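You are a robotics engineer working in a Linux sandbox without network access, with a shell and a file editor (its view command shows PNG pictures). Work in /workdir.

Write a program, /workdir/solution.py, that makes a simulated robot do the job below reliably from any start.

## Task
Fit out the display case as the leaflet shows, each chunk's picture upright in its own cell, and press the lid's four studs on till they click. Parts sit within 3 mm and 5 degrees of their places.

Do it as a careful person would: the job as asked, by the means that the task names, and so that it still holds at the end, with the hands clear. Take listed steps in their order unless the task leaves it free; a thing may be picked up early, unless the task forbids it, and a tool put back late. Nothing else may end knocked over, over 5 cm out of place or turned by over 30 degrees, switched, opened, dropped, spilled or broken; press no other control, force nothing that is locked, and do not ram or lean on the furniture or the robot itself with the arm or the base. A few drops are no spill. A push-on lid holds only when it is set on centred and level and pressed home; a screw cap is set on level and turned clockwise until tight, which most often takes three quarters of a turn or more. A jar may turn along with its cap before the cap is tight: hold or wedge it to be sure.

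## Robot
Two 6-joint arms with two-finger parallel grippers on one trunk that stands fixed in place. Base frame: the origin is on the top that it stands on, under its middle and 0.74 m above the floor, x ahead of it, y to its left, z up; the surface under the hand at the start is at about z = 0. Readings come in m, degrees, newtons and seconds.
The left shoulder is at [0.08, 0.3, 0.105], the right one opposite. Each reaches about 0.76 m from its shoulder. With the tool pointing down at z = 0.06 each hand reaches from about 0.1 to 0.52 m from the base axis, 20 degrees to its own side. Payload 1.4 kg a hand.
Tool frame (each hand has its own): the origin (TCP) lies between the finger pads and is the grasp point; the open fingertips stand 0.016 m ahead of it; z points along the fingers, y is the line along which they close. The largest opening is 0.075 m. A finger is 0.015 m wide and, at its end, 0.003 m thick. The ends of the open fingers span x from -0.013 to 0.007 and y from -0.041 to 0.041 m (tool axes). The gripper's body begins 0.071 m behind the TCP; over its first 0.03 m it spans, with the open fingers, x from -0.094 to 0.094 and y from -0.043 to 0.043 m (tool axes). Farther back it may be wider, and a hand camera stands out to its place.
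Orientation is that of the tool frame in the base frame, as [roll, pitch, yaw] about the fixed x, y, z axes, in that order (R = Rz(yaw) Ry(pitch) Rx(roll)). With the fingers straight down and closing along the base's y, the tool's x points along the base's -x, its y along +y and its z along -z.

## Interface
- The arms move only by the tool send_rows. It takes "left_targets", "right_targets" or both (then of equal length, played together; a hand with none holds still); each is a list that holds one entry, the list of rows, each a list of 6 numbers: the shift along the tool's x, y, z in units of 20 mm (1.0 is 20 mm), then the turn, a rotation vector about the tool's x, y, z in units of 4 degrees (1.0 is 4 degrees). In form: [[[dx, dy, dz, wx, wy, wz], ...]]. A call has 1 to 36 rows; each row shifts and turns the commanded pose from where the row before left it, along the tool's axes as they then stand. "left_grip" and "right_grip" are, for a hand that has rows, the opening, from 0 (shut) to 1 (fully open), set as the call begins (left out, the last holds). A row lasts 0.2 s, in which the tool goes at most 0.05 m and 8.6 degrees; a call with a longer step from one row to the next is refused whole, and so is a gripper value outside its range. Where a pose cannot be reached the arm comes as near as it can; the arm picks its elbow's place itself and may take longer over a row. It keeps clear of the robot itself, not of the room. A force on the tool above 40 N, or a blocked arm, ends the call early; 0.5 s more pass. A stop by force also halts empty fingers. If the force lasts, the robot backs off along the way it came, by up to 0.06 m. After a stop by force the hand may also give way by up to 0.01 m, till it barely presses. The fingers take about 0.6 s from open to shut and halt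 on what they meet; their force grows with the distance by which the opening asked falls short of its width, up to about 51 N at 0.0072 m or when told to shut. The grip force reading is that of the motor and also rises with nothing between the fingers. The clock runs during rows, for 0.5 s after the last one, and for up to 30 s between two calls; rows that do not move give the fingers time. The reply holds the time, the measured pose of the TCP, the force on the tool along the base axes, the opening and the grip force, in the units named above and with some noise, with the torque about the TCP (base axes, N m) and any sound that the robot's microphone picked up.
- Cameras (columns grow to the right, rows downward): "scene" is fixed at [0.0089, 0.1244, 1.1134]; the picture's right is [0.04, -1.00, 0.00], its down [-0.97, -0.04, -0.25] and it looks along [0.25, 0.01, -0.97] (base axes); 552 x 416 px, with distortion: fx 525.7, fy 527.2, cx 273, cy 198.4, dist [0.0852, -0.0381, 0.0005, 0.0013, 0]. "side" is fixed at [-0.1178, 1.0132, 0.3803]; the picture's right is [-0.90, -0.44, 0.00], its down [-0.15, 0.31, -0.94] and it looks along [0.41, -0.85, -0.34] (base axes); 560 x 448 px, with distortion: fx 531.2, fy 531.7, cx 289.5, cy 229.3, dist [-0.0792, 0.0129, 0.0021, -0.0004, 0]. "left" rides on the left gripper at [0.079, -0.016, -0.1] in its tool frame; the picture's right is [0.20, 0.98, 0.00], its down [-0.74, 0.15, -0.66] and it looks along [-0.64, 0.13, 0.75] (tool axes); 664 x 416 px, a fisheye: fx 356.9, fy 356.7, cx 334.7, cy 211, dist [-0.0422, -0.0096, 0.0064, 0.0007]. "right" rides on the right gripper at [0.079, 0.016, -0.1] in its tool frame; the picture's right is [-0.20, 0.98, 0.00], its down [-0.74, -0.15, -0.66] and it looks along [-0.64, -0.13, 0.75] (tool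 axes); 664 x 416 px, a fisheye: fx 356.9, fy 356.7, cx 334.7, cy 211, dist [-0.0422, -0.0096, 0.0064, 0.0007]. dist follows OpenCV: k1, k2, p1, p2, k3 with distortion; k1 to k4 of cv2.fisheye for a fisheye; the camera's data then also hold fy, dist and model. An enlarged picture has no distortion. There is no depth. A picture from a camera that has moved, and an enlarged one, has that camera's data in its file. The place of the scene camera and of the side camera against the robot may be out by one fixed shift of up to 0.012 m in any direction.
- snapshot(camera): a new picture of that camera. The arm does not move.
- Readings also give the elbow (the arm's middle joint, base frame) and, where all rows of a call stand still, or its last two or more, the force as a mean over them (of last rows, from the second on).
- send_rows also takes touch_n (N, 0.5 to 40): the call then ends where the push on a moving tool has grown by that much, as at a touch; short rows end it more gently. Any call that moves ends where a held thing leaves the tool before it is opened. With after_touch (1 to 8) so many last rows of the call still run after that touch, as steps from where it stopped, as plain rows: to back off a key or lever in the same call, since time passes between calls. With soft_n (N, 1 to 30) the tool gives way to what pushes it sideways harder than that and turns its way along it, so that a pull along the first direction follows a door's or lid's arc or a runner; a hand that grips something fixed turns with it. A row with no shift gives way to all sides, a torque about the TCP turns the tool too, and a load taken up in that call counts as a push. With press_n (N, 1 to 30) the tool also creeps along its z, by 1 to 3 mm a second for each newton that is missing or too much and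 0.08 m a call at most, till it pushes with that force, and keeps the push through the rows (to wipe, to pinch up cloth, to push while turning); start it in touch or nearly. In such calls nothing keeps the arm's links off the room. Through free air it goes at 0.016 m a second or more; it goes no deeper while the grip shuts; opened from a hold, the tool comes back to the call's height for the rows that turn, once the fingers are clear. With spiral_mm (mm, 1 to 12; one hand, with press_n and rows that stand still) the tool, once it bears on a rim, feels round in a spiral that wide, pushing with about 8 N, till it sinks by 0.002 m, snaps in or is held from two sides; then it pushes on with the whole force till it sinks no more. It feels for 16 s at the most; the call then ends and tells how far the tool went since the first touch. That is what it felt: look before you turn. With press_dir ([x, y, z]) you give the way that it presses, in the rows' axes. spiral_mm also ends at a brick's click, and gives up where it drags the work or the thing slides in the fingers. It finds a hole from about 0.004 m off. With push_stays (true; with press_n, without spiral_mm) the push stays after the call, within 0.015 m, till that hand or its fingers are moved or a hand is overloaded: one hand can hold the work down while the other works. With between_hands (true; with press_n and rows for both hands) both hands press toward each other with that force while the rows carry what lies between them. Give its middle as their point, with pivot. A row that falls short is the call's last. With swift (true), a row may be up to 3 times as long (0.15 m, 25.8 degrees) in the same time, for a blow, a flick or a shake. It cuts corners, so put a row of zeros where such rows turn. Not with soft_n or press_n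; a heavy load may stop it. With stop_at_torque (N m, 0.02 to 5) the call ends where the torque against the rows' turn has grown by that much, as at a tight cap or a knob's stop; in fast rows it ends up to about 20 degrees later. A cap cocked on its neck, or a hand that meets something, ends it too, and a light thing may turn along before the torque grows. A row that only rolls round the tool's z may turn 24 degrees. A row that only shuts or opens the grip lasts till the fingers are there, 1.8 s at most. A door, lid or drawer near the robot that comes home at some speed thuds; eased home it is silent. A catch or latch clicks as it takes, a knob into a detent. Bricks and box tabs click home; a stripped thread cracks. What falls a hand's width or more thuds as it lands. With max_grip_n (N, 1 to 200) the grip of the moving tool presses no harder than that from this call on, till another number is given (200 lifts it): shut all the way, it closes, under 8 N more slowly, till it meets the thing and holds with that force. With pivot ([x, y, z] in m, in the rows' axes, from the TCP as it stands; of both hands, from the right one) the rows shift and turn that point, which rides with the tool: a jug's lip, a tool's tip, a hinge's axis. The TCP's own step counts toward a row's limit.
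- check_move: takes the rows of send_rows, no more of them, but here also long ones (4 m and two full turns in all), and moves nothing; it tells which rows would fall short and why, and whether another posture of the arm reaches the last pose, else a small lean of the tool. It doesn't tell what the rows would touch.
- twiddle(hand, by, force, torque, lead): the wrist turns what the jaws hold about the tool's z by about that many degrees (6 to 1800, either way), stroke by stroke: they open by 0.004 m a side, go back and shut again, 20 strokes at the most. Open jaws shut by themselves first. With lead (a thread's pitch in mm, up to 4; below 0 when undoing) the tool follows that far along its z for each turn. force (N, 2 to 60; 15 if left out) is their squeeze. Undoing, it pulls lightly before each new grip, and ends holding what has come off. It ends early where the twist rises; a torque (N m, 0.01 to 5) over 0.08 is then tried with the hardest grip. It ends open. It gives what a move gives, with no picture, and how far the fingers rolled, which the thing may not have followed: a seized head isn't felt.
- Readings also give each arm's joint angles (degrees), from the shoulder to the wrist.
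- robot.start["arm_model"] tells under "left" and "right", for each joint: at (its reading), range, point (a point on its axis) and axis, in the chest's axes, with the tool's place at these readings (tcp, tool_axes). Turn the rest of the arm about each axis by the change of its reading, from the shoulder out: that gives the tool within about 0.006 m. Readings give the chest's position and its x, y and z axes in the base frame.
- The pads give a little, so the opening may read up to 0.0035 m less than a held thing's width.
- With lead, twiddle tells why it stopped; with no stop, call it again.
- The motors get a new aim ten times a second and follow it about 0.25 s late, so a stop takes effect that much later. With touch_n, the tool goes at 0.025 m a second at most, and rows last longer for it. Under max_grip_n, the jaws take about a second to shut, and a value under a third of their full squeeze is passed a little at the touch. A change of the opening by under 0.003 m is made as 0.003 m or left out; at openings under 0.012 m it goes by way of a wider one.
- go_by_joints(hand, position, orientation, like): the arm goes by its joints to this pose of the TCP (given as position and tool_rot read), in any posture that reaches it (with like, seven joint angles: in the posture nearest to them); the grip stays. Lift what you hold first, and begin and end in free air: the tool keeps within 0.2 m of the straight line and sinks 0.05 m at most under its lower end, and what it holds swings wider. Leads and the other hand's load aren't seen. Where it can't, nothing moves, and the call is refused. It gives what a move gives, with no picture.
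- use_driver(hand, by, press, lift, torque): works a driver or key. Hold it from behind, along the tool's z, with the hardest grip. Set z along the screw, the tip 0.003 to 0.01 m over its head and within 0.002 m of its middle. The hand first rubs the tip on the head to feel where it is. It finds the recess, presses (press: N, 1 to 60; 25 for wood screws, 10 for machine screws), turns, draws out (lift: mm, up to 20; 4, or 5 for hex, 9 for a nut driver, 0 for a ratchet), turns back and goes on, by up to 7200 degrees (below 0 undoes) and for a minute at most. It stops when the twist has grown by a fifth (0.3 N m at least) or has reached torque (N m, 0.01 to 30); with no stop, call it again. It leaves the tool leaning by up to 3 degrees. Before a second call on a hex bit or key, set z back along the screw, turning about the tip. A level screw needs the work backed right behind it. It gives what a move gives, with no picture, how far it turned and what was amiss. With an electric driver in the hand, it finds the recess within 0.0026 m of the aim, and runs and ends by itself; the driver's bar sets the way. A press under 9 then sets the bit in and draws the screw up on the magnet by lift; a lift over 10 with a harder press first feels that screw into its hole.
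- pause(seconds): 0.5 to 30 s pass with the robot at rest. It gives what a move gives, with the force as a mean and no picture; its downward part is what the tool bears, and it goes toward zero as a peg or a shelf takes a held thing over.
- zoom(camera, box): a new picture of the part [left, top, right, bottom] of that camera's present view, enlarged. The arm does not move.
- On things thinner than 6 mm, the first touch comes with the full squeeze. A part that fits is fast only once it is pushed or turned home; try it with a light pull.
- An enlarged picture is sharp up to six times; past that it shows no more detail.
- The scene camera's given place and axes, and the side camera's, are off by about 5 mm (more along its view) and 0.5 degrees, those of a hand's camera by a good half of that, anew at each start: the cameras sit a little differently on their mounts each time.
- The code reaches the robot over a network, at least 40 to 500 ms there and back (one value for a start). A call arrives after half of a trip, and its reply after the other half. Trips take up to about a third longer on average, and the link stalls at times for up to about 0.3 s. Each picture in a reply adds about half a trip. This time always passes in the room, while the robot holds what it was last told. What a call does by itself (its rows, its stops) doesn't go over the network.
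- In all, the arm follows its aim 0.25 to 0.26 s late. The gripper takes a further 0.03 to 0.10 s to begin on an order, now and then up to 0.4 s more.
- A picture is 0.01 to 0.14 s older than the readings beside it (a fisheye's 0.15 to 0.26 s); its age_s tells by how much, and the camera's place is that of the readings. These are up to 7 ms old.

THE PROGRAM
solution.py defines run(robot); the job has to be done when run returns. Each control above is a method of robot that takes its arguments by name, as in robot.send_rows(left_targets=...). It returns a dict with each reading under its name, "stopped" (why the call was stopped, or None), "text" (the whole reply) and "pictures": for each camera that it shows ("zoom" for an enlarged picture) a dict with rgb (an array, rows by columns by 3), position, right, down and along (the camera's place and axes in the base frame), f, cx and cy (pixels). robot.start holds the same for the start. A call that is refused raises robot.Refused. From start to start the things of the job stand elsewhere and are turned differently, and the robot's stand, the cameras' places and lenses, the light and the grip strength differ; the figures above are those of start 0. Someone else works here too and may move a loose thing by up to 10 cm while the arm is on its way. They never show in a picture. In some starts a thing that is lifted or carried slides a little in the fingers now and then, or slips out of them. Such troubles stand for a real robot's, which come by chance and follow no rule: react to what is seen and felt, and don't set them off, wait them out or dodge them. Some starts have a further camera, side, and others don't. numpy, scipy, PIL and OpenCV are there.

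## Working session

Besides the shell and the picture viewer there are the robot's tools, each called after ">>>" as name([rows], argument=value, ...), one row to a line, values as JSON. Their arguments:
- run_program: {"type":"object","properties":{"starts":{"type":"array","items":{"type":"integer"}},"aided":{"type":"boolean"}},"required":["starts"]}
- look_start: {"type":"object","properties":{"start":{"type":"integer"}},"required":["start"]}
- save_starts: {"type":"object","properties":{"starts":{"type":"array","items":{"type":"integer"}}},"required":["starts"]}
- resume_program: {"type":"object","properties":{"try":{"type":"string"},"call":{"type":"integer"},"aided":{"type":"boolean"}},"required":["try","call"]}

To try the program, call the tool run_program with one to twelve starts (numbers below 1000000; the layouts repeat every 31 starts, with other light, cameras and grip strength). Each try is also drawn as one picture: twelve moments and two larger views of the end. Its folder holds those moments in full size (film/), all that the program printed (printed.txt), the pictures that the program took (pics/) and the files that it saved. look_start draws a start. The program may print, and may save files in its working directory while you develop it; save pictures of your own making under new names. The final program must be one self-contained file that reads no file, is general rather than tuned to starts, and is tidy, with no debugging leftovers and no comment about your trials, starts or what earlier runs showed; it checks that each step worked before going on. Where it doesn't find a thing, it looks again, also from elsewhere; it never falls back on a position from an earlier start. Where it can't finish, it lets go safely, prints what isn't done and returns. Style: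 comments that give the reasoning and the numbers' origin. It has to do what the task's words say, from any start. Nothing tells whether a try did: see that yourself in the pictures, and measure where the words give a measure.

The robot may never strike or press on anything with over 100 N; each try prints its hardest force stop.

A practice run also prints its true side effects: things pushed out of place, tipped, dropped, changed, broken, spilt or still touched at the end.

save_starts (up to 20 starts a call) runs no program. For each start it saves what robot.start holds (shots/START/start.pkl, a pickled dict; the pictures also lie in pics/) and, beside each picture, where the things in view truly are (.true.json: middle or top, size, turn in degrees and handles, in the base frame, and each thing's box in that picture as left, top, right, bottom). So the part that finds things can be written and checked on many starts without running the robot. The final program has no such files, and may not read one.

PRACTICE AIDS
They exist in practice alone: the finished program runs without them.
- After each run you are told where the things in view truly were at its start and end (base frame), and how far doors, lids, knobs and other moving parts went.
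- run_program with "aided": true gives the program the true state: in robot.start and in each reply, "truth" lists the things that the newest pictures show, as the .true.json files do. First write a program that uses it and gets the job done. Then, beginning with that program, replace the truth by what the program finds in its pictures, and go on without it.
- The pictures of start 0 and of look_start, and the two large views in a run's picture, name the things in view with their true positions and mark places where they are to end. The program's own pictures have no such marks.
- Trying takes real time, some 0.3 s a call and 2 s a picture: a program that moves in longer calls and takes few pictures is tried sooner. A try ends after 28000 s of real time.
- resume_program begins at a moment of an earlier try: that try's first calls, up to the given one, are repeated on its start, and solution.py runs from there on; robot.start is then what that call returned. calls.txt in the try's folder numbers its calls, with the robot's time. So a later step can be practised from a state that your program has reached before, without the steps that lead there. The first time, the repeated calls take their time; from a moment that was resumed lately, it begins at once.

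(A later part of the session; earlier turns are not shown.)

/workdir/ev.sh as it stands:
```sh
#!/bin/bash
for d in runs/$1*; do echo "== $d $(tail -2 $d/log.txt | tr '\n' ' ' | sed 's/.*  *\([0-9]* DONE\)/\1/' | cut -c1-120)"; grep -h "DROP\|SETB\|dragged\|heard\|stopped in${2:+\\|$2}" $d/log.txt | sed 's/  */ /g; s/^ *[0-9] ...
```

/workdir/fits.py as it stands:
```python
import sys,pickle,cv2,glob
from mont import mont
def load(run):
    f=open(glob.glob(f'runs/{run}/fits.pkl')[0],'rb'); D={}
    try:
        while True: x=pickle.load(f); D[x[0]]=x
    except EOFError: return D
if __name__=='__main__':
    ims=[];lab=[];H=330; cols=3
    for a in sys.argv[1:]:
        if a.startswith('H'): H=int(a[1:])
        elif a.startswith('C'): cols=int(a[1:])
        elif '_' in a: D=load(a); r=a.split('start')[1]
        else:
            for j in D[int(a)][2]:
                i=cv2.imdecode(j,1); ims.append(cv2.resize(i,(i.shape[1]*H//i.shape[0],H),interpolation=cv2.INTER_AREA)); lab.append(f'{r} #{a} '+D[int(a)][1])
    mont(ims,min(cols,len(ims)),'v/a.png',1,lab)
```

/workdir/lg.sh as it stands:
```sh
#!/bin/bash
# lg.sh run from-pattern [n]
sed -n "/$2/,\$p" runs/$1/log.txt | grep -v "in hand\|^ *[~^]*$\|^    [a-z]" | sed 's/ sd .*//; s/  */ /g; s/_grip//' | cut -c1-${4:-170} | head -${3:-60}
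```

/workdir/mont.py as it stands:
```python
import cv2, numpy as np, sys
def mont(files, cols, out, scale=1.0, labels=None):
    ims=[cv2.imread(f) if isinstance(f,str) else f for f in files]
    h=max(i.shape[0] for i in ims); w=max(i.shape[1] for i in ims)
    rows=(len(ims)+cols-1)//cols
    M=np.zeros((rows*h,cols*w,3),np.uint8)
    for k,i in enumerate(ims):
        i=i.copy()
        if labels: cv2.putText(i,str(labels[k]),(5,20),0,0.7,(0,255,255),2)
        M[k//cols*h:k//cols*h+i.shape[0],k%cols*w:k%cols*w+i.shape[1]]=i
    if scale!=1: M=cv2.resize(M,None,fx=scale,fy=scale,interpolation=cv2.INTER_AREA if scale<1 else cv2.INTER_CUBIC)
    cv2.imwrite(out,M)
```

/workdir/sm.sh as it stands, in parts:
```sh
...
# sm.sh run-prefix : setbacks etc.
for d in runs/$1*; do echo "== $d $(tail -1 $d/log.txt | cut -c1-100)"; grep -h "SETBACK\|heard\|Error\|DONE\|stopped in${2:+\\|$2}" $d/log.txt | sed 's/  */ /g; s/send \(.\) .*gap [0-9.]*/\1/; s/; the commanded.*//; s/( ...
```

>>> run_program(starts=[19,51,62,63,64,65,66,67,68,69,70,71], aided=true)

```text
start 19: the program ran to its end; ended at 1263 s after 592 calls; force stops 0; side effects: none; picture: runs/034_start19/film.png
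truly, at the start (base frame, m): display case middle [0.287, 0.152, 0.024], turned -171.0 degrees; long divider middle [0.399, 0.464, 0.019], turned -84.0 degrees; short divider middle [0.303, 0.453, 0.019], turned -84.0 degrees; short divider middle [0.335, 0.457, 0.019], turned -84.0 degrees; short divider middle [0.367, 0.46, 0.019], turned -84.0 degrees; red painted chunk middle [0.249, -0.258, 0.01], turned -32.0 degrees; yellow painted chunk middle [0.387, -0.187, 0.01], turned -72.0 degrees; blue painted chunk middle [0.132, -0.238, 0.01], turned 20.0 degrees; pink painted chunk middle [0.323, -0.242, 0.01], turned 67.0 degrees; green painted chunk middle [0.265, -0.034, 0.01], turned 143.0 degrees; black painted chunk middle [0.111, -0.078, 0.01], turned 50.0 degrees; orange painted chunk middle [0.092, -0.158, 0.01], turned -141.0 degrees; purple painted chunk middle [0.343, -0.032, 0.01], turned 16.0 degrees; clear lid middle [0.581, -0.206, 0.012], turned 72.0 degrees; press stud middle [0.454, 0.336, 0.008], turned -80.0 degrees; press stud middle [0.45, 0.376, 0.008], turned -70.0 degrees
truly, at the end (base frame, m): display case middle [0.287, 0.152, 0.024], turned -171.0 degrees; long divider middle [0.287, 0.152, 0.022], turned 9.0 degrees; short divider middle [0.22, 0.142, 0.022], turned 99.0 degrees; short divider middle [0.354, 0.163, 0.022], turned 99.0 degrees; short divider middle [0.287, 0.153, 0.022], turned 99.0 degrees; red painted chunk middle [0.392, 0.138, 0.018], turned -171.0 degrees; yellow painted chunk middle [0.326, 0.127, 0.018], turned -171.0 degrees; blue painted chunk middle [0.257, 0.117, 0.018], turned -171.0 degrees; pink painted chunk middle [0.19, 0.104, 0.018], turned -171.0 degrees; green painted chunk middle [0.383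, 0.199, 0.018], turned -171.0 degrees; black painted chunk middle [0.316, 0.187, 0.018], turned -172.0 degrees; orange painted chunk middle [0.248, 0.179, 0.018], turned -171.0 degrees; purple painted chunk middle [0.182, 0.167, 0.018], turned -171.0 degrees; clear lid middle [0.287, 0.152, 0.048], turned -171.0 degrees; press stud middle [0.414, 0.238, 0.048], turned 109.0 degrees; press stud middle [0.434, 0.11, 0.048], turned -76.0 degrees
The display case is fitted out and its studs have clicked.

start 51: the program ran to its end; ended at 1258 s after 533 calls; force stops 0; side effects: none; picture: runs/034_start51/film.png
truly, at the start (base frame, m): display case middle [0.166, 0.024, 0.024], turned 98.0 degrees; long divider middle [0.402, 0.313, 0.019], turned -99.0 degrees; short divider middle [0.308, 0.329, 0.019], turned -99.0 degrees; short divider middle [0.339, 0.323, 0.019], turned -99.0 degrees; short divider middle [0.371, 0.318, 0.019], turned -99.0 degrees; red painted chunk middle [0.162, -0.358, 0.01], turned -157.0 degrees; yellow painted chunk middle [0.239, -0.29, 0.01], turned -58.0 degrees; blue painted chunk middle [0.318, -0.154, 0.01], turned -105.0 degrees; pink painted chunk middle [0.182, -0.434, 0.01], turned -156.0 degrees; green painted chunk middle [0.406, -0.342, 0.01], turned 18.0 degrees; black painted chunk middle [0.234, -0.199, 0.01], turned -124.0 degrees; orange painted chunk middle [0.309, -0.22, 0.01], turned 63.0 degrees; purple painted chunk middle [0.355, -0.277, 0.01], turned 88.0 degrees; clear lid middle [0.58, -0.367, 0.012], turned -63.0 degrees; press stud middle [0.619, 0.312, 0.008], turned 104.0 degrees; press stud middle [0.343, 0.136, 0.008], turned 108.0 degrees
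truly, at the end (base frame, m): display case middle [0.168, 0.024, 0.024], turned 98.0 degrees; long divider middle [0.168, 0.024, 0.022], turned -82.0 degrees; short divider middle [0.159, 0.091, 0.022], turned -172.0 degrees; short divider middle [0.177, -0.044, 0.022], turned -172.0 degrees; short divider middle [0.168, 0.024, 0.022], turned -172.0 degrees; red painted chunk middle [0.152, -0.082, 0.018], turned 98.0 degrees; yellow painted chunk middle [0.141, -0.014, 0.018], turned 98.0 degrees; blue painted chunk middle [0.133, 0.053, 0.018], turned 98.0 degrees; pink painted chunk middle [0.124, 0.121, 0.018], turned 98.0 degrees; green painted chunk middle [0.214, -0.074, 0.018], turned 98.0 degrees; black painted chunk middle [0.203, -0.006, 0.018], turned 98.0 degrees; orange painted chunk middle [0.194, 0.061, 0.018], turned 98.0 degrees; purple painted chunk middle [0.183, 0.129, 0.018], turned 98.0 degrees; clear lid middle [0.167, 0.023, 0.048], turned 98.0 degrees; press stud middle [0.251, -0.105, 0.048], turned 34.0 degrees; press stud middle [0.122, -0.123, 0.048], turned 86.0 degrees
The display case is fitted out and its studs have clicked.

start 62: the program ran to its end; ended at 1269 s after 613 calls; force stops 1, the hardest at 40 N; side effects: none; picture: runs/034_start62/film.png
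truly, at the start (base frame, m): display case middle [0.363, 0.103, 0.024], turned -176.0 degrees; long divider middle [0.249, 0.432, 0.019], turned -110.0 degrees; short divider middle [0.159, 0.465, 0.019], turned -110.0 degrees; short divider middle [0.189, 0.454, 0.019], turned -110.0 degrees; short divider middle [0.219, 0.443, 0.019], turned -110.0 degrees; red painted chunk middle [0.191, 0.226, 0.01], turned -88.0 degrees; yellow painted chunk middle [0.093, 0.0, 0.01], turned 175.0 degrees; blue painted chunk middle [0.348, -0.129, 0.01], turned 149.0 degrees; pink painted chunk middle [0.434, 0.325, 0.01], turned 30.0 degrees; green painted chunk middle [0.15, -0.174, 0.01], turned 97.0 degrees; black painted chunk middle [0.329, -0.037, 0.01], turned 19.0 degrees; orange painted chunk middle [0.321, -0.21, 0.01], turned -28.0 degrees; purple painted chunk middle [0.228, -0.159, 0.01], turned 4.0 degrees; clear lid middle [0.559, -0.132, 0.012], turned -2.0 degrees; press stud middle [0.098, 0.561, 0.008], turned 155.0 degrees; press stud middle [0.407, 0.451, 0.008], turned -112.0 degrees
truly, at the end (base frame, m): display case middle [0.365, 0.104, 0.024], turned -177.0 degrees; long divider middle [0.365, 0.104, 0.022], turned -177.0 degrees; short divider middle [0.297, 0.1, 0.022], turned 93.0 degrees; short divider middle [0.433, 0.108, 0.022], turned 93.0 degrees; short divider middle [0.365, 0.104, 0.022], turned 93.0 degrees; red painted chunk middle [0.47, 0.077, 0.018], turned -176.0 degrees; yellow painted chunk middle [0.402, 0.075, 0.018], turned -176.0 degrees; blue painted chunk middle [0.334, 0.07, 0.018], turned -176.0 degrees; pink painted chunk middle [0.266, 0.066, 0.018], turned -176.0 degrees; green painted chunk middle [0.465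, 0.14, 0.018], turned -176.0 degrees; black painted chunk middle [0.399, 0.136, 0.018], turned -176.0 degrees; orange painted chunk middle [0.33, 0.132, 0.018], turned -176.0 degrees; purple painted chunk middle [0.263, 0.129, 0.018], turned -176.0 degrees; clear lid middle [0.365, 0.104, 0.048], turned 3.0 degrees; press stud middle [0.222, 0.161, 0.048], turned 24.0 degrees; press stud middle [0.23, 0.031, 0.048], turned 176.0 degrees
The display case is fitted out and its studs have clicked.

start 63: the program ran to its end; ended at 1121 s after 541 calls; force stops 0; side effects: none; picture: runs/034_start63/film.png
truly, at the start (base frame, m): display case middle [0.324, 0.163, 0.024], turned 95.0 degrees; long divider middle [0.276, 0.564, 0.019], turned -72.0 degrees; short divider middle [0.185, 0.535, 0.019], turned -72.0 degrees; short divider middle [0.215, 0.545, 0.019], turned -72.0 degrees; short divider middle [0.246, 0.555, 0.019], turned -72.0 degrees; red painted chunk middle [0.346, -0.095, 0.01], turned 104.0 degrees; yellow painted chunk middle [0.403, -0.307, 0.01], turned 31.0 degrees; blue painted chunk middle [0.127, -0.156, 0.01], turned -120.0 degrees; pink painted chunk middle [0.147, 0.204, 0.01], turned 130.0 degrees; green painted chunk middle [0.461, 0.051, 0.01], turned -102.0 degrees; black painted chunk middle [0.097, 0.061, 0.01], turned -80.0 degrees; orange painted chunk middle [0.376, -0.229, 0.01], turned 106.0 degrees; purple painted chunk middle [0.182, 0.075, 0.01], turned -81.0 degrees; clear lid middle [0.557, -0.104, 0.012], turned -175.0 degrees; press stud middle [0.46, 0.257, 0.008], turned 160.0 degrees; press stud middle [0.172, 0.362, 0.008], turned 110.0 degrees
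truly, at the end (base frame, m): display case middle [0.324, 0.162, 0.024], turned 95.0 degrees; long divider middle [0.324, 0.162, 0.022], turned 95.0 degrees; short divider middle [0.317, 0.23, 0.022], turned -175.0 degrees; short divider middle [0.33, 0.094, 0.022], turned -175.0 degrees; short divider middle [0.323, 0.162, 0.022], turned -175.0 degrees; red painted chunk middle [0.303, 0.057, 0.018], turned 95.0 degrees; yellow painted chunk middle [0.295, 0.125, 0.018], turned 95.0 degrees; blue painted chunk middle [0.289, 0.193, 0.018], turned 96.0 degrees; pink painted chunk middle [0.284, 0.261, 0.018], turned 95.0 degrees; green painted chunk middle [0.364, 0.063, 0.018], turned 95.0 degrees; black painted chunk middle [0.356, 0.131, 0.018], turned 96.0 degrees; orange painted chunk middle [0.349, 0.198, 0.018], turned 96.0 degrees; purple painted chunk middle [0.344, 0.266, 0.018], turned 95.0 degrees; clear lid middle [0.323, 0.163, 0.048], turned -85.0 degrees; press stud middle [0.246, 0.295, 0.048], turned -62.0 degrees; press stud middle [0.376, 0.306, 0.048], turned 159.0 degrees
The display case is fitted out and its studs have clicked.

start 64: the program ran to its end; ended at 544 s after 236 calls; force stops 0; side effects: none; picture: runs/034_start64/film.png
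truly, at the start (base frame, m): display case middle [0.325, -0.19, 0.024], turned 101.0 degrees; long divider middle [0.336, 0.135, 0.019], turned -72.0 degrees; short divider middle [0.245, 0.105, 0.019], turned -72.0 degrees; short divider middle [0.275, 0.115, 0.019], turned -72.0 degrees; short divider middle [0.306, 0.125, 0.019], turned -72.0 degrees; red painted chunk middle [0.277, -0.436, 0.01], turned -55.0 degrees; yellow painted chunk middle [0.095, -0.608, 0.01], turned -172.0 degrees; blue painted chunk middle [0.333, -0.546, 0.01], turned -15.0 degrees; pink painted chunk middle [0.177, -0.464, 0.01], turned 157.0 degrees; green painted chunk middle [0.125, -0.353, 0.01], turned 84.0 degrees; black painted chunk middle [0.468, -0.327, 0.01], turned 15.0 degrees; orange painted chunk middle [0.521, -0.574, 0.01], turned -161.0 degrees; purple painted chunk middle [0.436, -0.656, 0.01], turned 129.0 degrees; clear lid middle [0.529, -0.454, 0.012], turned -177.0 degrees; press stud middle [0.218, 0.009, 0.008], turned 19.0 degrees; press stud middle [0.141, -0.047, 0.008], turned -63.0 degrees
truly, at the end (base frame, m): display case middle [0.325, -0.19, 0.024], turned 101.0 degrees; long divider middle [0.325, -0.19, 0.022], turned -79.0 degrees; short divider middle [0.312, -0.123, 0.022], turned -169.0 degrees; short divider middle [0.337, -0.257, 0.022], turned -169.0 degrees; short divider middle [0.325, -0.19, 0.022], turned -169.0 degrees; red painted chunk middle [0.312, -0.296, 0.018], turned 100.0 degrees; yellow painted chunk middle [0.301, -0.23, 0.018], turned 101.0 degrees; blue painted chunk middle [0.287, -0.162, 0.018], turned 100.0 degrees; pink painted chunk middle [0.275, -0.096, 0.018], turned 101.0 degrees; green painted chunk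 middle [0.125, -0.353, 0.01], turned 84.0 degrees; black painted chunk middle [0.468, -0.327, 0.01], turned 15.0 degrees; orange painted chunk middle [0.521, -0.574, 0.01], turned -161.0 degrees; purple painted chunk middle [0.436, -0.656, 0.01], turned 129.0 degrees; clear lid middle [0.529, -0.454, 0.012], turned -177.0 degrees; press stud middle [0.218, 0.009, 0.008], turned 19.0 degrees; press stud middle [0.141, -0.047, 0.008], turned -63.0 degrees

start 65: the program ran to its end; ended at 1188 s after 522 calls; force stops 0; side effects: none; picture: runs/034_start65/film.png
truly, at the start (base frame, m): display case middle [0.329, 0.183, 0.024], turned 47.0 degrees; long divider middle [0.358, 0.52, 0.019], turned -90.0 degrees; short divider middle [0.262, 0.52, 0.019], turned -90.0 degrees; short divider middle [0.294, 0.52, 0.019], turned -90.0 degrees; short divider middle [0.326, 0.52, 0.019], turned -90.0 degrees; red painted chunk middle [0.217, -0.201, 0.01], turned 177.0 degrees; yellow painted chunk middle [0.333, -0.162, 0.01], turned -55.0 degrees; blue painted chunk middle [0.266, -0.124, 0.01], turned 14.0 degrees; pink painted chunk middle [0.345, -0.345, 0.01], turned -103.0 degrees; green painted chunk middle [0.212, -0.269, 0.01], turned 17.0 degrees; black painted chunk middle [0.321, -0.025, 0.01], turned 51.0 degrees; orange painted chunk middle [0.173, -0.093, 0.01], turned 142.0 degrees; purple painted chunk middle [0.254, -0.03, 0.01], turned -106.0 degrees; clear lid middle [0.528, -0.166, 0.012], turned -126.0 degrees; press stud middle [0.45, 0.398, 0.008], turned 136.0 degrees; press stud middle [0.324, 0.685, 0.008], turned -68.0 degrees
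truly, at the end (base frame, m): display case middle [0.328, 0.183, 0.024], turned 47.0 degrees; long divider middle [0.327, 0.183, 0.022], turned 47.0 degrees; short divider middle [0.374, 0.233, 0.022], turned 137.0 degrees; short divider middle [0.282, 0.133, 0.022], turned 137.0 degrees; short divider middle [0.328, 0.183, 0.022], turned 137.0 degrees; red painted chunk middle [0.235, 0.13, 0.018], turned 47.0 degrees; yellow painted chunk middle [0.281, 0.178, 0.018], turned 48.0 degrees; blue painted chunk middle [0.328, 0.23, 0.018], turned 48.0 degrees; pink painted chunk middle [0.373, 0.279, 0.018], turned 48.0 degrees; green painted chunk middle [0.282, 0.087, 0.018], turned 47.0 degrees; black painted chunk middle [0.327, 0.138, 0.018], turned 49.0 degrees; orange painted chunk middle [0.372, 0.187, 0.018], turned 48.0 degrees; purple painted chunk middle [0.418, 0.237, 0.018], turned 47.0 degrees; clear lid middle [0.328, 0.184, 0.048], turned -132.0 degrees; press stud middle [0.374, 0.329, 0.048], turned -87.0 degrees; press stud middle [0.47, 0.241, 0.048], turned 100.0 degrees
The display case is fitted out and its studs have clicked.

start 66: the program ran to its end; ended at 1146 s after 523 calls; force stops 0; side effects: none; picture: runs/034_start66/film.png
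truly, at the start (base frame, m): display case middle [0.281, 0.072, 0.024], turned 0.0 degrees; long divider middle [0.338, 0.357, 0.019], turned -90.0 degrees; short divider middle [0.242, 0.357, 0.019], turned -90.0 degrees; short divider middle [0.274, 0.357, 0.019], turned -90.0 degrees; short divider middle [0.306, 0.357, 0.019], turned -90.0 degrees; red painted chunk middle [0.181, -0.285, 0.01], turned 78.0 degrees; yellow painted chunk middle [0.294, -0.105, 0.01], turned -62.0 degrees; blue painted chunk middle [0.178, -0.457, 0.01], turned 153.0 degrees; pink painted chunk middle [0.304, -0.382, 0.01], turned 127.0 degrees; green painted chunk middle [0.352, -0.516, 0.01], turned 100.0 degrees; black painted chunk middle [0.283, -0.169, 0.01], turned -16.0 degrees; orange painted chunk middle [0.277, -0.536, 0.01], turned 30.0 degrees; purple painted chunk middle [0.174, -0.165, 0.01], turned -126.0 degrees; clear lid middle [0.559, -0.336, 0.012], turned 129.0 degrees; press stud middle [0.304, 0.182, 0.008], turned -127.0 degrees; press stud middle [0.446, 0.234, 0.008], turned 18.0 degrees
truly, at the end (base frame, m): display case middle [0.282, 0.075, 0.024], turned -1.0 degrees; long divider middle [0.282, 0.075, 0.022], turned -1.0 degrees; short divider middle [0.35, 0.074, 0.022], turned -91.0 degrees; short divider middle [0.214, 0.076, 0.022], turned -91.0 degrees; short divider middle [0.282, 0.075, 0.022], turned -91.0 degrees; red painted chunk middle [0.178, 0.108, 0.018], turned 0.0 degrees; yellow painted chunk middle [0.246, 0.108, 0.018], turned 0.0 degrees; blue painted chunk middle [0.313, 0.107, 0.018], turned 0.0 degrees; pink painted chunk middle [0.382, 0.105, 0.018], turned -1.0 degrees; green painted chunk middle [0.178, 0.045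, 0.018], turned 0.0 degrees; black painted chunk middle [0.245, 0.045, 0.018], turned 0.0 degrees; orange painted chunk middle [0.314, 0.044, 0.018], turned 0.0 degrees; purple painted chunk middle [0.382, 0.042, 0.018], turned 0.0 degrees; clear lid middle [0.283, 0.075, 0.048], turned 179.0 degrees; press stud middle [0.42, 0.008, 0.048], turned -96.0 degrees; press stud middle [0.422, 0.138, 0.048], turned 2.0 degrees
The display case is fitted out and its studs have clicked.

start 67: the program ran to its end; ended at 1428 s after 658 calls; force stops 0; side effects: none; picture: runs/034_start67/film.png
truly, at the start (base frame, m): display case middle [0.342, 0.188, 0.024], turned -88.0 degrees; long divider middle [0.322, 0.544, 0.019], turned -91.0 degrees; short divider middle [0.226, 0.545, 0.019], turned -91.0 degrees; short divider middle [0.258, 0.545, 0.019], turned -91.0 degrees; short divider middle [0.29, 0.544, 0.019], turned -91.0 degrees; red painted chunk middle [0.326, -0.333, 0.01], turned -21.0 degrees; yellow painted chunk middle [0.218, 0.158, 0.01], turned -108.0 degrees; blue painted chunk middle [0.232, -0.264, 0.01], turned 55.0 degrees; pink painted chunk middle [0.486, 0.115, 0.01], turned 65.0 degrees; green painted chunk middle [0.221, -0.134, 0.01], turned 19.0 degrees; black painted chunk middle [0.129, 0.025, 0.01], turned -56.0 degrees; orange painted chunk middle [0.186, -0.188, 0.01], turned 5.0 degrees; purple painted chunk middle [0.143, 0.145, 0.01], turned 35.0 degrees; clear lid middle [0.554, -0.128, 0.012], turned 145.0 degrees; press stud middle [0.403, 0.579, 0.008], turned -13.0 degrees; press stud middle [0.449, 0.211, 0.008], turned -87.0 degrees
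truly, at the end (base frame, m): display case middle [0.342, 0.188, 0.024], turned -88.0 degrees; long divider middle [0.342, 0.188, 0.022], turned -88.0 degrees; short divider middle [0.344, 0.12, 0.022], turned -178.0 degrees; short divider middle [0.34, 0.256, 0.022], turned -178.0 degrees; short divider middle [0.342, 0.188, 0.022], turned -178.0 degrees; red painted chunk middle [0.369, 0.291, 0.018], turned -88.0 degrees; yellow painted chunk middle [0.372, 0.223, 0.018], turned -88.0 degrees; blue painted chunk middle [0.374, 0.155, 0.018], turned -88.0 degrees; pink painted chunk middle [0.375, 0.088, 0.018], turned -88.0 degrees; green painted chunk middle [0.308, 0.289, 0.018], turned -88.0 degrees; black painted chunk middle [0.309, 0.221, 0.018], turned -88.0 degrees; orange painted chunk middle [0.312, 0.153, 0.018], turned -88.0 degrees; purple painted chunk middle [0.314, 0.085, 0.018], turned -89.0 degrees; clear lid middle [0.342, 0.189, 0.048], turned -88.0 degrees; press stud middle [0.281, 0.047, 0.048], turned -102.0 degrees; press stud middle [0.273, 0.325, 0.048], turned -176.0 degrees
The display case is fitted out and its studs have clicked.

start 68: the program ran to its end; ended at 1411 s after 658 calls; force stops 0; side effects: none; picture: runs/034_start68/film.png
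truly, at the start (base frame, m): display case middle [0.24, 0.172, 0.024], turned -79.0 degrees; long divider middle [0.246, 0.568, 0.019], turned -86.0 degrees; short divider middle [0.151, 0.561, 0.019], turned -86.0 degrees; short divider middle [0.182, 0.563, 0.019], turned -86.0 degrees; short divider middle [0.214, 0.565, 0.019], turned -86.0 degrees; red painted chunk middle [0.383, 0.125, 0.01], turned -144.0 degrees; yellow painted chunk middle [0.279, -0.261, 0.01], turned 84.0 degrees; blue painted chunk middle [0.262, -0.089, 0.01], turned -117.0 degrees; pink painted chunk middle [0.113, -0.167, 0.01], turned 172.0 degrees; green painted chunk middle [0.182, -0.077, 0.01], turned 175.0 degrees; black painted chunk middle [0.276, -0.167, 0.01], turned -37.0 degrees; orange painted chunk middle [0.187, -0.156, 0.01], turned -32.0 degrees; purple painted chunk middle [0.013, 0.087, 0.01], turned -63.0 degrees; clear lid middle [0.477, -0.178, 0.012], turned -58.0 degrees; press stud middle [0.007, 0.364, 0.008], turned -113.0 degrees; press stud middle [0.403, 0.49, 0.008], turned 106.0 degrees
truly, at the end (base frame, m): display case middle [0.241, 0.172, 0.024], turned -80.0 degrees; long divider middle [0.241, 0.172, 0.022], turned -80.0 degrees; short divider middle [0.253, 0.105, 0.022], turned -170.0 degrees; short divider middle [0.229, 0.239, 0.022], turned -170.0 degrees; short divider middle [0.241, 0.172, 0.022], turned -170.0 degrees; red painted chunk middle [0.253, 0.278, 0.018], turned -80.0 degrees; yellow painted chunk middle [0.265, 0.211, 0.018], turned -80.0 degrees; blue painted chunk middle [0.277, 0.145, 0.018], turned -80.0 degrees; pink painted chunk middle [0.289, 0.077, 0.018], turned -80.0 degrees; green painted chunk middle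 [0.192, 0.268, 0.018], turned -80.0 degrees; black painted chunk middle [0.206, 0.201, 0.018], turned -81.0 degrees; orange painted chunk middle [0.217, 0.134, 0.018], turned -80.0 degrees; purple painted chunk middle [0.227, 0.067, 0.018], turned -80.0 degrees; clear lid middle [0.241, 0.173, 0.048], turned -80.0 degrees; press stud middle [0.201, 0.024, 0.048], turned 63.0 degrees; press stud middle [0.329, 0.047, 0.048], turned 28.0 degrees
The display case is fitted out and its studs have clicked.

start 69: the program ran to its end; ended at 1137 s after 530 calls; force stops 0; side effects: none; picture: runs/034_start69/film.png
truly, at the start (base frame, m): display case middle [0.348, 0.169, 0.024], turned -94.0 degrees; long divider middle [0.221, 0.484, 0.019], turned -100.0 degrees; short divider middle [0.126, 0.5, 0.019], turned -100.0 degrees; short divider middle [0.158, 0.495, 0.019], turned -100.0 degrees; short divider middle [0.189, 0.489, 0.019], turned -100.0 degrees; red painted chunk middle [0.311, -0.186, 0.01], turned -4.0 degrees; yellow painted chunk middle [0.132, -0.041, 0.01], turned -69.0 degrees; blue painted chunk middle [0.206, -0.11, 0.01], turned 154.0 degrees; pink painted chunk middle [0.372, -0.208, 0.01], turned -61.0 degrees; green painted chunk middle [0.481, 0.054, 0.01], turned -34.0 degrees; black painted chunk middle [0.482, 0.216, 0.01], turned -120.0 degrees; orange painted chunk middle [0.364, -0.064, 0.01], turned 119.0 degrees; purple painted chunk middle [0.229, -0.036, 0.01], turned -69.0 degrees; clear lid middle [0.581, -0.163, 0.012], turned 65.0 degrees; press stud middle [0.44, 0.464, 0.008], turned 92.0 degrees; press stud middle [0.428, 0.381, 0.008], turned 123.0 degrees
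truly, at the end (base frame, m): display case middle [0.348, 0.169, 0.024], turned -94.0 degrees; long divider middle [0.347, 0.169, 0.022], turned -94.0 degrees; short divider middle [0.342, 0.102, 0.022], turned 176.0 degrees; short divider middle [0.352, 0.237, 0.022], turned 176.0 degrees; short divider middle [0.347, 0.169, 0.022], turned 176.0 degrees; red painted chunk middle [0.385, 0.269, 0.018], turned -94.0 degrees; yellow painted chunk middle [0.38, 0.201, 0.018], turned -94.0 degrees; blue painted chunk middle [0.375, 0.133, 0.018], turned -95.0 degrees; pink painted chunk middle [0.37, 0.065, 0.018], turned -94.0 degrees; green painted chunk middle [0.324, 0.273, 0.018], turned -94.0 degrees; black painted chunk middle [0.319, 0.206, 0.018], turned -94.0 degrees; orange painted chunk middle [0.314, 0.137, 0.018], turned -95.0 degrees; purple painted chunk middle [0.308, 0.071, 0.018], turned -94.0 degrees; clear lid middle [0.348, 0.17, 0.048], turned 86.0 degrees; press stud middle [0.423, 0.303, 0.048], turned -2.0 degrees; press stud middle [0.402, 0.026, 0.048], turned 103.0 degrees
The display case is fitted out and its studs have clicked.

start 70: the program ran to its end; ended at 1151 s after 512 calls; force stops 0; side effects: none; picture: runs/034_start70/film.png
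truly, at the start (base frame, m): display case middle [0.338, 0.201, 0.024], turned -90.0 degrees; long divider middle [0.334, 0.554, 0.019], turned -70.0 degrees; short divider middle [0.244, 0.521, 0.019], turned -70.0 degrees; short divider middle [0.274, 0.532, 0.019], turned -70.0 degrees; short divider middle [0.304, 0.543, 0.019], turned -70.0 degrees; red painted chunk middle [0.278, -0.027, 0.01], turned -176.0 degrees; yellow painted chunk middle [0.182, -0.066, 0.01], turned -63.0 degrees; blue painted chunk middle [0.202, -0.229, 0.01], turned -69.0 degrees; pink painted chunk middle [0.485, 0.194, 0.01], turned -31.0 degrees; green painted chunk middle [0.09, -0.126, 0.01], turned -171.0 degrees; black painted chunk middle [0.131, 0.022, 0.01], turned 58.0 degrees; orange painted chunk middle [0.258, -0.176, 0.01], turned -7.0 degrees; purple painted chunk middle [0.452, 0.114, 0.01], turned 70.0 degrees; clear lid middle [0.505, -0.2, 0.012], turned 51.0 degrees; press stud middle [0.495, 0.47, 0.008], turned 134.0 degrees; press stud middle [0.17, 0.471, 0.008], turned 130.0 degrees
truly, at the end (base frame, m): display case middle [0.337, 0.202, 0.024], turned -90.0 degrees; long divider middle [0.337, 0.202, 0.022], turned -90.0 degrees; short divider middle [0.337, 0.134, 0.022], turned -180.0 degrees; short divider middle [0.337, 0.269, 0.022], turned -180.0 degrees; short divider middle [0.337, 0.202, 0.022], turned -180.0 degrees; red painted chunk middle [0.367, 0.304, 0.018], turned -90.0 degrees; yellow painted chunk middle [0.369, 0.235, 0.018], turned -90.0 degrees; blue painted chunk middle [0.369, 0.168, 0.018], turned -90.0 degrees; pink painted chunk middle [0.369, 0.101, 0.018], turned -90.0 degrees; green painted chunk middle [0.306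, 0.303, 0.018], turned -90.0 degrees; black painted chunk middle [0.307, 0.236, 0.018], turned -90.0 degrees; orange painted chunk middle [0.307, 0.168, 0.018], turned -89.0 degrees; purple painted chunk middle [0.307, 0.099, 0.018], turned -90.0 degrees; clear lid middle [0.338, 0.202, 0.048], turned 90.0 degrees; press stud middle [0.402, 0.341, 0.048], turned 136.0 degrees; press stud middle [0.272, 0.341, 0.048], turned 42.0 degrees
The display case is fitted out and its studs have clicked.

start 71: the program ran to its end; ended at 2283 s after 998 calls; force stops 0; side effects: case stud1 is still touched; picture: runs/034_start71/film.png
truly, at the start (base frame, m): display case middle [0.352, 0.199, 0.024], turned -83.0 degrees; long divider middle [0.346, 0.532, 0.019], turned -78.0 degrees; short divider middle [0.253, 0.512, 0.019], turned -78.0 degrees; short divider middle [0.284, 0.519, 0.019], turned -78.0 degrees; short divider middle [0.315, 0.525, 0.019], turned -78.0 degrees; red painted chunk middle [0.387, -0.015, 0.01], turned -121.0 degrees; yellow painted chunk middle [0.18, 0.19, 0.01], turned -90.0 degrees; blue painted chunk middle [0.26, 0.002, 0.01], turned -40.0 degrees; pink painted chunk middle [0.238, -0.177, 0.01], turned -151.0 degrees; green painted chunk middle [0.094, -0.17, 0.01], turned -129.0 degrees; black painted chunk middle [0.132, 0.127, 0.01], turned -24.0 degrees; orange painted chunk middle [0.114, -0.024, 0.01], turned -92.0 degrees; purple painted chunk middle [0.276, -0.061, 0.01], turned 107.0 degrees; clear lid middle [0.539, -0.143, 0.012], turned -73.0 degrees; press stud middle [0.437, 0.456, 0.008], turned 0.0 degrees; press stud middle [0.255, 0.386, 0.008], turned -151.0 degrees
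truly, at the end (base frame, m): display case middle [0.351, 0.205, 0.024], turned -84.0 degrees; long divider middle [0.351, 0.205, 0.022], turned -84.0 degrees; short divider middle [0.357, 0.138, 0.022], turned -174.0 degrees; short divider middle [0.344, 0.273, 0.022], turned -174.0 degrees; short divider middle [0.351, 0.205, 0.022], turned -174.0 degrees; red painted chunk middle [0.372, 0.309, 0.018], turned -85.0 degrees; yellow painted chunk middle [0.378, 0.243, 0.018], turned -84.0 degrees; blue painted chunk middle [0.384, 0.175, 0.018], turned -84.0 degrees; pink painted chunk middle [0.391, 0.108, 0.018], turned -84.0 degrees; green painted chunk middle [0.31, 0.303, 0.018], turned -85.0 degrees; black painted chunk middle [0.316, 0.237, 0.018], turned -85.0 degrees; orange painted chunk middle [0.324, 0.169, 0.018], turned -85.0 degrees; purple painted chunk middle [0.331, 0.101, 0.018], turned -84.0 degrees; clear lid middle [0.338, 0.225, 0.054], turned 96.0 degrees; press stud middle [0.437, 0.456, 0.008], turned 0.0 degrees; press stud middle [0.188, 0.278, 0.098], turned -112.0 degrees
```

```bash
cd /workdir; tail -22 runs/034_start64/log.txt | sed 's/  */ /g; s/ sd .*//' | cut -c1-200; echo; grep -n "plan lid" runs/034_start71/log.txt | head -3; ./lg.sh 034_start71 "plan lid" 60 150
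```

```text
Traceback (most recent call last):
 File "solution.py", line 2674, in run
 try: _run(robot); log('DONE')
 ~~~~^^^^^^^
 File "solution.py", line 2604, in run
 job.work()
 ~~~~~~~~^^
 File "solution.py", line 2591, in work
 self.persist(self.install, part)
 ~~~~~~~~~~~~^^^^^^^^^^^^^^^^^^^^
 File "solution.py", line 2580, in persist
 trace("setback", reason, self)
 ~~~~~^^^^^^^^^^^^^^^^^^^^^^^^^
 File "solution.py", line 2629, in trace
 dump(a[1])
 ~~~~^^^^^^
 File "solution.py", line 2667, in dump
 if getattr(m,'lie',None): s['lie_name']=[k for k in ('upright','flat','on_side','on_head') if getattr(m,k,0) is m.lie][0]
 ~~~~~~~~~~~~~~~~~~~~~~~~~~~~~~~~~~~~~~~~~~~~~~~~~~~~~~~~~~~~~~~~~~~~~~~~~~~~~~^^^
IndexError: list index out of range


591: 852 308 plan lid at [ 0.54 -0.14 -0.  ] taking 0.83 direct 4.31 right tilt 20 [ 0.26 -0.1 ]
609: 874 323 plan lid at [ 0.26 -0.1   0.  ] taking 0.21 direct 0.24 left tilt 5 None
 852 308 plan lid at [ 0.54 -0.14 -0. ] taking 0.83 direct 4.31 right tilt 20 [ 0.26 -0.1 ]
 855 309 send l 13 {} [306.7 341.6 173.9] F [-0.02, -0.17, 0.68] gap 0.075 
 856 310 send r 11 {'right': 0.53} [ 510.5 -148.5 107.4] F [-2.42, -1.11, -1.41] gap 0.0403 
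 857 311 fit#259 lid right 1 share 0.97 n 289 d [ -2.96 -2.06 -10.12 1.54 -0.89 0.97]
 858 312 send r 8 {} [ 534.1 -148.1 42.5] F [-1.81, -0.18, -0.08] gap 0.0403 
 859 313 fit#260 lid right 1 share 0.90 n 266 d [-2.16 0.08 2.31 0.39 -0.75 0.1 ]
 860 314 send r 6 {} [ 539. -150.1 21.5] F [-0.07, -0.06, 0.73] gap 0.0403 
 861 315 send r 4 {} [ 537.4 -150.2 18.1] F [3.16, 0.71, 2.89] gap 0.0403 
 861 315 at grasp [-0.73 0.59 1.9 0.04 0.12 0.12]
 862 316 send r 5 {'right': 0.0} [ 537.2 -149.7 19. ] F [2.24, 0.64, 2.91] gap 0.0212 
 864 317 send r 10 {} [ 515.4 -156.1 92.4] F [0.38, -0.02, -3.39] gap 0.0212 
 867 318 send r 11 {} [ 237.8 -132.2 98.8] F [0.5, 0.76, -1.82] gap 0.0212 
 867 319 fit#261 lid right 1 share 0.86 n 197 d [-0.18 -1.07 0.61 0.54 -0.25 0.26]
 870 320 send r 14 {} [ 251.1 -111.7 24.4] F [0.07, -0.18, -1.64] gap 0.0212 
 872 321 send r 7 {'press_n': 2} [ 251.4 -111.3 21.1] F [0.05, -0.17, -0.98] gap 0.0212 
 873 322 send r 5 {'right': 0.53} [ 252.7 -109.8 21.1] F [0.65, 0.35, 0.21] gap 0.0403 
 874 323 send r 10 {} [ 244.5 -127.4 97.8] F [-0.13, 0.36, -0.62] gap 0.0403 
 874 323 plan lid at [ 0.26 -0.1 0. ] taking 0.21 direct 0.24 left tilt 5 None
 876 324 send r 15 {} [ 301.9 -341.6 164. ] F [0.51, 0.04, 0.99] gap 0.0403 
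 879 325 send l 31 {'left': 0.53} [ 250.9 -108.5 108. ] F [-0.08, 0.37, -0.48] gap 0.04 
 880 326 fit#262 lid left 1 share 0.75 n 186 d [ 0.59 4.82 2.26 0.67 0.1 -0.86]
 881 327 send l 7 {} [ 249.9 -112.9 53.1] F [0.19, -0.28, 0.25] gap 0.04 
 882 328 fit#263 lid left 1 share 0.83 n 181 d [ 0.33 0.91 0.52 0.49 0.01 -0.05]
 883 329 send l 7 {} [ 249.5 -113.3 28.8] F [0.08, 0.13, 0.95] gap 0.04 
 883 329 at grasp [-0.2 -0.06 -0.79 0.08 0.1 0.13]
 885 330 send l 5 {'left': 0.0} [ 249.6 -113.1 27.7] F [-0.41, 0.16, 0.79] gap 0.0214 
 887 331 send l 10 {} [ 243.5 -112.1 104.4] F [-0.03, 1.05, -3.56] gap 0.0214 
 891 332 send l 22 {} [353.8 193.7 107.3] F [0.82, -0.77, -2.12] gap 0.0214 
 892 333 fit#264 case left 1 share 0.93 n 639 d [-2.99 -1.24 -0.84 -0.38 0.37 0.29]
 892 333 fit#265 lid left 1 share 0.78 n 119 d [ 0.25 0.32 0.04 0.33 -0.13 0.08]
 896 334 send l 16 {} [350.3 199.7 77.1] F [-1.2, 0.0, -3.2] gap 0.0214 
 897 335 fit#266 case left 1 share 0.87 n 503 d [-0.25 -0.59 -0.4 -0.27 0.19 -0.1 ]
 897 335 fit#267 lid left 1 share 0.70 n 116 d [ 0.25 -0.03 0.03 0.07 0.02 0.06]
 897 335 line up [-0.24 -0.38 18.18 0.29 -0.23 0.63] 2.0370218581058084
 900 336 send l 14 {} [351.5 199. 76.4] F [-2.0, 0.5, -2.5] gap 0.0214 
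 901 337 fit#268 case left 1 share 0.89 n 507 d [-0.21 -0.19 -0.45 -0.18 0.14 -0.02]
 901 337 fit#269 lid left 1 share 0.74 n 123 d [-0.03 -0.03 0.04 -0.03 0.03 0.06]
 901 337 line up [ 0.51 0.68 17.61 0.03 0.07 -0.11] 0.9712668615929204
 903 338 send l 4 {} [349.8 200. 73. ] F [1.06, -1.02, -1.9] gap 0.0214 
 915 339 send l 36 {} [349.8 200.6 68.7] F [2.2, -2.9, 9.9] gap 0.0214 
 915 339 shallow [-1.52 -1.14 9.89 -0.08 0.2 -0.11]
 923 340 send l 21 {'press_n': 4} [349.7 200.9 68.9] F [0.39, -0.64, 2.56] gap 0.0214 
 924 341 fit#270 case left 1 share 0.88 n 479 d [ 0.41 0.32 -0.92 -0.23 0.14 -0.03]
 924 341 fit#271 lid left 1 share 0.66 n 110 d [-0.11 -0.01 -0.33 0.12 -0.22 0.3 ]
 924 341 after wiggle [-2.22 -1.44 10.24 0.09 0.02 0.24]
 927 342 send l 6 {} [356.1 199.9 75.6] F [-2.6, 0.67, 0.8] gap 0.0209 
 932 343 send l 15 {'press_n': 6} [356.3 200.2 75.5] F [0.24, -0.79, 4.84] gap 0.0209 
 935 344 send l 7 {'press_n': 2.14} [357.4 199.3 76.1] F [-0.82, -0.03, 0.38] gap 0.0209 
 935 344 level [ 0.13 -0.07 5.55 -0.02 0.14 0.14]
 936 345 send l 4 {} [358.4 198.4 81.7] F [-1.02, 0.6, -3.0] gap 0.0209 
 938 346 send l 14 {} [351.5 199.3 81.7] F [-1.0, 1.3, -3.5] gap 0.0209 
 939 347 fit#272 case left 1 share 0.90 n 522 d [-0.56 -0.35 -0.13 -0.19 0.13 0.06]
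 939 347 fit#273 lid left 1 share 0.46 n 78 d [ 1.92 0.33 -1.65 0.34 -1.31 0.22]
 939 347 fit#274 lid left 1 share 0.53 n 74 d [ 6.47 3.21 -5.09 0.83 -1.63 0.1 ]
 939 347 line up [ 1.76 0.5 16.36 0.18 -1.04 0.07] 1.8759901868921902
 942 348 send l 14 {} [351. 200.9 82.4] F [1.2, -0.4, -1.6] gap 0.0209 
 942 349 fit#275 case left 1 share 0.90 n 519 d [-0.4 -0.22 0.21 -0.12 0.14 -0.04]
 942 349 fit#276 lid left 1 share 0.47 n 80 d [ 0.57 0.22 -0.54 0.07 -0.46 0.1 ]
 943 349 fit#277 lid left 1 share 0.64 n 64 d [ 7.69 4.58 -5.36 0.14 -0.62 -0.02]
 943 349 line up [ 7.58 4.65 11.82 0.32 -0.82 0.06] 7.679540651000044
```

```bash
cd /workdir && for d in runs/034*; do echo "== $d"; grep -h "SETBACK\|heard: \(pop\|thud\)\|force on the tool passed\|left the tool" $d/log.txt | sed 's/  */ /g; s/ install place//; s/send \(.\) .*gap [0-9.]*/\1/; s/; the commanded.*//; s/(the readings.*//' | cut -c1-125 | awk '{k=$0; sub(/^ *[0-9]+ [0-9]+ (SETBACK#[0-9]+)?/,"",k); if(k!=p)print; p=k}' | head -9; done
```

```text
== runs/034_start19
1597 551 SETBACK#1 the stud 4 did not go over its pin @ click_on
== runs/034_start51
== runs/034_start62
 348 62 l stopped in row 1 (left hand): the force on the tool passed its limit at 40 N 
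 384 79 SETBACK#1 the short divider 1 does not sit in its place @ check_seated
 388 81 SETBACK#2 the short divider 1 was not where it had been @ fetch take sight_part sight expect
 402 90 SETBACK#3 the short divider 1 was not where it had been @ fetch take sight_part sight
 855 322 SETBACK#4 the orange chunk does not sit in its place @ check_seated
1257 488 SETBACK#5 the stud 2 did not click @ install press_home
1462 571 SETBACK#7 the stud 4 was not where it had been @ fetch take sight_part sight
== runs/034_start63
 724 257 SETBACK#1 the black chunk was not where it had been @ fetch take sight_part sight expect
== runs/034_start64
== runs/034_start65
 535 137 SETBACK#1 the red chunk does not sit in its place @ check_seated
 583 161 SETBACK#2 the yellow chunk was not where it had been @ fetch take sight_part sight expect
== runs/034_start66
== runs/034_start67
1134 356 SETBACK#1 the green chunk does not sit in its place @ check_seated
== runs/034_start68
 359 80 SETBACK#1 the long divider did not go down into its seat @ slot_in
== runs/034_start69
 547 138 SETBACK#1 the red chunk was not where it had been @ fetch take sight_part sight
== runs/034_start70
 681 202 SETBACK#1 the pink chunk was not where it had been @ fetch take sight_part sight
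1326 470 SETBACK#2 the stud 4 was not where it had been @ fetch take sight_part sight
== runs/034_start71
 710 221 SETBACK#1 the green chunk was not where it had been @ fetch take sight_part sight expect
1199 449 l heard: pop
1455 500 SETBACK#2 the stud 3 did not go over its pin @ click_on
```

```bash
cd /workdir && export OMP_NUM_THREADS=1; sed -i "s/for k in ('upright','flat','on_side','on_head') if/for k in ('upright','flat','on_side','on_head','cornered') if/g" exp/trace.py; grep -B12 "^ *[0-9]* *[0-9]* Traceback" runs/034_start64/log.txt | sed 's/  */ /g; s/ sd .*//' | cut -c1-220; echo; sed -n '/fit#277/,$p' runs/034_start71/log.txt | grep "line up\|shallow\|wiggle\|level\|lid\|touch\|sought\|heard\|LEFT" | sed 's/  */ /g; s/ sd .*//' | cut -c1-120 | head -40; python fits.py 034_start71 265 269 271 273 274 277 H416 C3
```

```text
 676 222 plan green chunk at [ 0.14 -0.35 -0. ] taking 3.42 direct 3.42 right tilt 10 None
 676 222 refused right [-37.49 -22.53 147.36 62.07 7.26 43.74]
 676 222 plan green chunk at [ 0.14 -0.35 -0. ] taking 3.78 direct 3.78 right tilt 20 None
 677 222 refused right [-50.36 -4.27 141.67 61.93 -5.22 14.55]
 677 222 plan green chunk at [ 0.14 -0.35 -0. ] taking 4.23 direct 4.23 right tilt 18 None
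 677 222 refused right [-18.13 -18.17 145.51 62.61 15.08 33.98]
 678 222 plan green chunk at [ 0.14 -0.35 -0. ] taking 4.83 direct 4.83 right tilt 18 None
 680 223 send r 13 {'right_grip': 0.61} [ 152.2 -358.1 108. ] F [0.74, -0.52, 0.41] gap 0.0461 
 681 224 fit#171 green chunk right 1 share 0.89 n 2285 d [ 1.03 1.23 0.21 0.21 -0.12 -0.35]
 681 225 send r 8 {} [ 131.5 -348.6 64.9] F [1.2, -0.7, 0.3] gap 0.0461 right hand out of reach, approached as far as the arm can: row 5 (row 5: the arm would meet the robot's body; short by 0.006 m and 0.0 degrees)
 682 226 fit#172 green chunk right 1 share 0.87 n 2285 d [-0.16 -0.15 0.58 0.03 0.03 -0.28]
 683 227 send r 8 {} [ 131.2 -348.4 63. ] F [-0.1, -0.5, -0.2] gap 0.0461 right hand out of reach, approached as far as the arm can: row 2 (row 2: the arm would meet the robot's body; short by 0.008 m and 0.0 degrees)
 683 227 Traceback (most recent call last):

 943 349 fit#277 lid left 1 share 0.64 n 64 d [ 7.69 4.58 -5.36 0.14 -0.62 -0.02]
 943 349 in hand lid [-14.16 -0.58 33.34 -43.65 167.25 -2.59]
 943 349 line up [ 7.58 4.65 11.82 0.32 -0.82 0.06] 7.679540651000044
 946 351 fit#279 lid left 1 share 0.37 n 63 d [ 0.22 0.26 -0.4 0. -0.1 0.01]
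 946 351 fit#280 lid left 1 share 0.54 n 56 d [ 6.55 3.84 -4.92 0.3 -0.03 -0.04]
 946 351 in hand lid [-22.26 -0.5 37.16 -43.63 167.06 -2.84]
 946 351 line up [ 6.62 3.5 12.88 0.11 -0.21 0.01] 6.630927345228438
 950 353 fit#282 lid left 1 share 0.34 n 58 d [ 0.14 0.18 -0.06 0.07 0.02 0.03]
 950 353 fit#283 lid left 1 share 0.43 n 50 d [ 4.25 2.49 -2.72 0.14 0. 0.02]
 950 353 in hand lid [-22.26 -0.5 37.17 -43.63 167.05 -2.84]
 950 353 line up [ 0.17 0.26 17.53 0.2 -0.1 0.11] 0.5508212442903032
 957 355 shallow [-0.13 -1.81 5.64 -0.42 0.18 0.07]
 967 357 fit#286 lid left 1 share 0.07 n 8 d [-0.08 0.03 0.24 -0.23 0.24 0.06]
 967 357 fit#287 lid left 1 share 0.06 n 5 d [ 6.73 3.77 1.24 0.34 -0.74 0.06]
 967 357 in hand lid [-22.26 -0.5 37.16 -43.63 167.05 -2.84]
 967 357 after wiggle [-0.52 -1.39 -5.03 -0.14 0.3 -0.1 ]
1013 379 line up [-2.21 0.06 12.98 0.43 0.39 0.31] 2.166341875449934
1020 382 line up [ 0.16 -1.24 14.14 -0.15 -0.06 0.06] 1.2432285739202589
1026 385 line up [ 0.38 1.11 12.49 0.22 0.06 -0.04] 0.9798289213842774
1032 387 touch [-0.4 0.35 2.41 -0.11 0.07 -0.03]
1032 387 sought [-0.4 0.35 2.41 -0.11 0.07 -0.03]
1054 393 LEFT stud 1 [ 1.2 0.1 1.9 0.8 -2.8 -0. ] max 2.3 TRUE [289.5 220. -30.5] yaw -53 tilt 0
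1073 401 send l 7 {'press_n': 30} [433.2 66.8 66.9] F [-4.95, -2.13, 22.31] gap 0.0 heard: snap
1120 421 line up [ 0.58 -0.39 13.2 0.05 -0.31 0.03] 0.6685120874844125
1131 424 line up [-0.69 -0.05 12.15 -0.15 0.12 -0.06] 0.662211755086877
1140 426 touch [-0.06 0.86 3.55 0.33 -0.07 -0.2 ]
1140 426 sought [-0.06 0.86 3.55 0.33 -0.07 -0.2 ]
1162 432 LEFT stud 2 [-0.4 0.8 3.7 2.1 0.9 -0.3] max 4.1 TRUE [ 76. 87.7 -30.5] yaw -22 tilt 0
1178 440 send l 7 {'press_n': 30} [399.5 345.5 65.4] F [-0.9, -4.19, 23.11] gap 0.0 heard: snap
1199 449 send l 6 {} [255.5 391.7 19.9] F [-0.96, 2.33, 4.41] gap 0.0317 heard: pop
1235 461 line up [-0.88 0.11 13.03 -0.08 0.67 -0.38] 0.9327826220737755
1247 464 line up [ 0.04 0.25 13.17 0.07 0.21 0.05] 0.25448037383937056
1255 466 touch [-0.2 0.06 12.52 0.09 0.02 0.18]
1296 467 send l 7 {'press_n': 8, 'spiral_mm': 6} [276.1 329.3 69. ] F [-0.08, -0.95, 8.53] gap 0.0145 the left tool went
1300 468 sought [ 2.06 3.82 12.04 -1.12 1.88 -0.01]
1312 475 line up [-0.11 -1.47 13.45 -0.22 0.18 0. ] 1.4704830787262133
1320 478 line up [ 0.85 0.12 13.63 0.15 0.14 -0.08] 0.8987874607132507
1331 481 line up [-0.11 -0.59 12.91 -0.13 -0.15 0.03] 0.5966183541711245
1338 483 touch [-0.38 -0.27 13.03 -0.23 -0.15 0.03]
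1380 484 send l 7 {'press_n': 8, 'spiral_mm': 6} [267.6 338.7 70. ] F [-0.01, -1.21, 8.77] gap 0.0145 the left tool went
```

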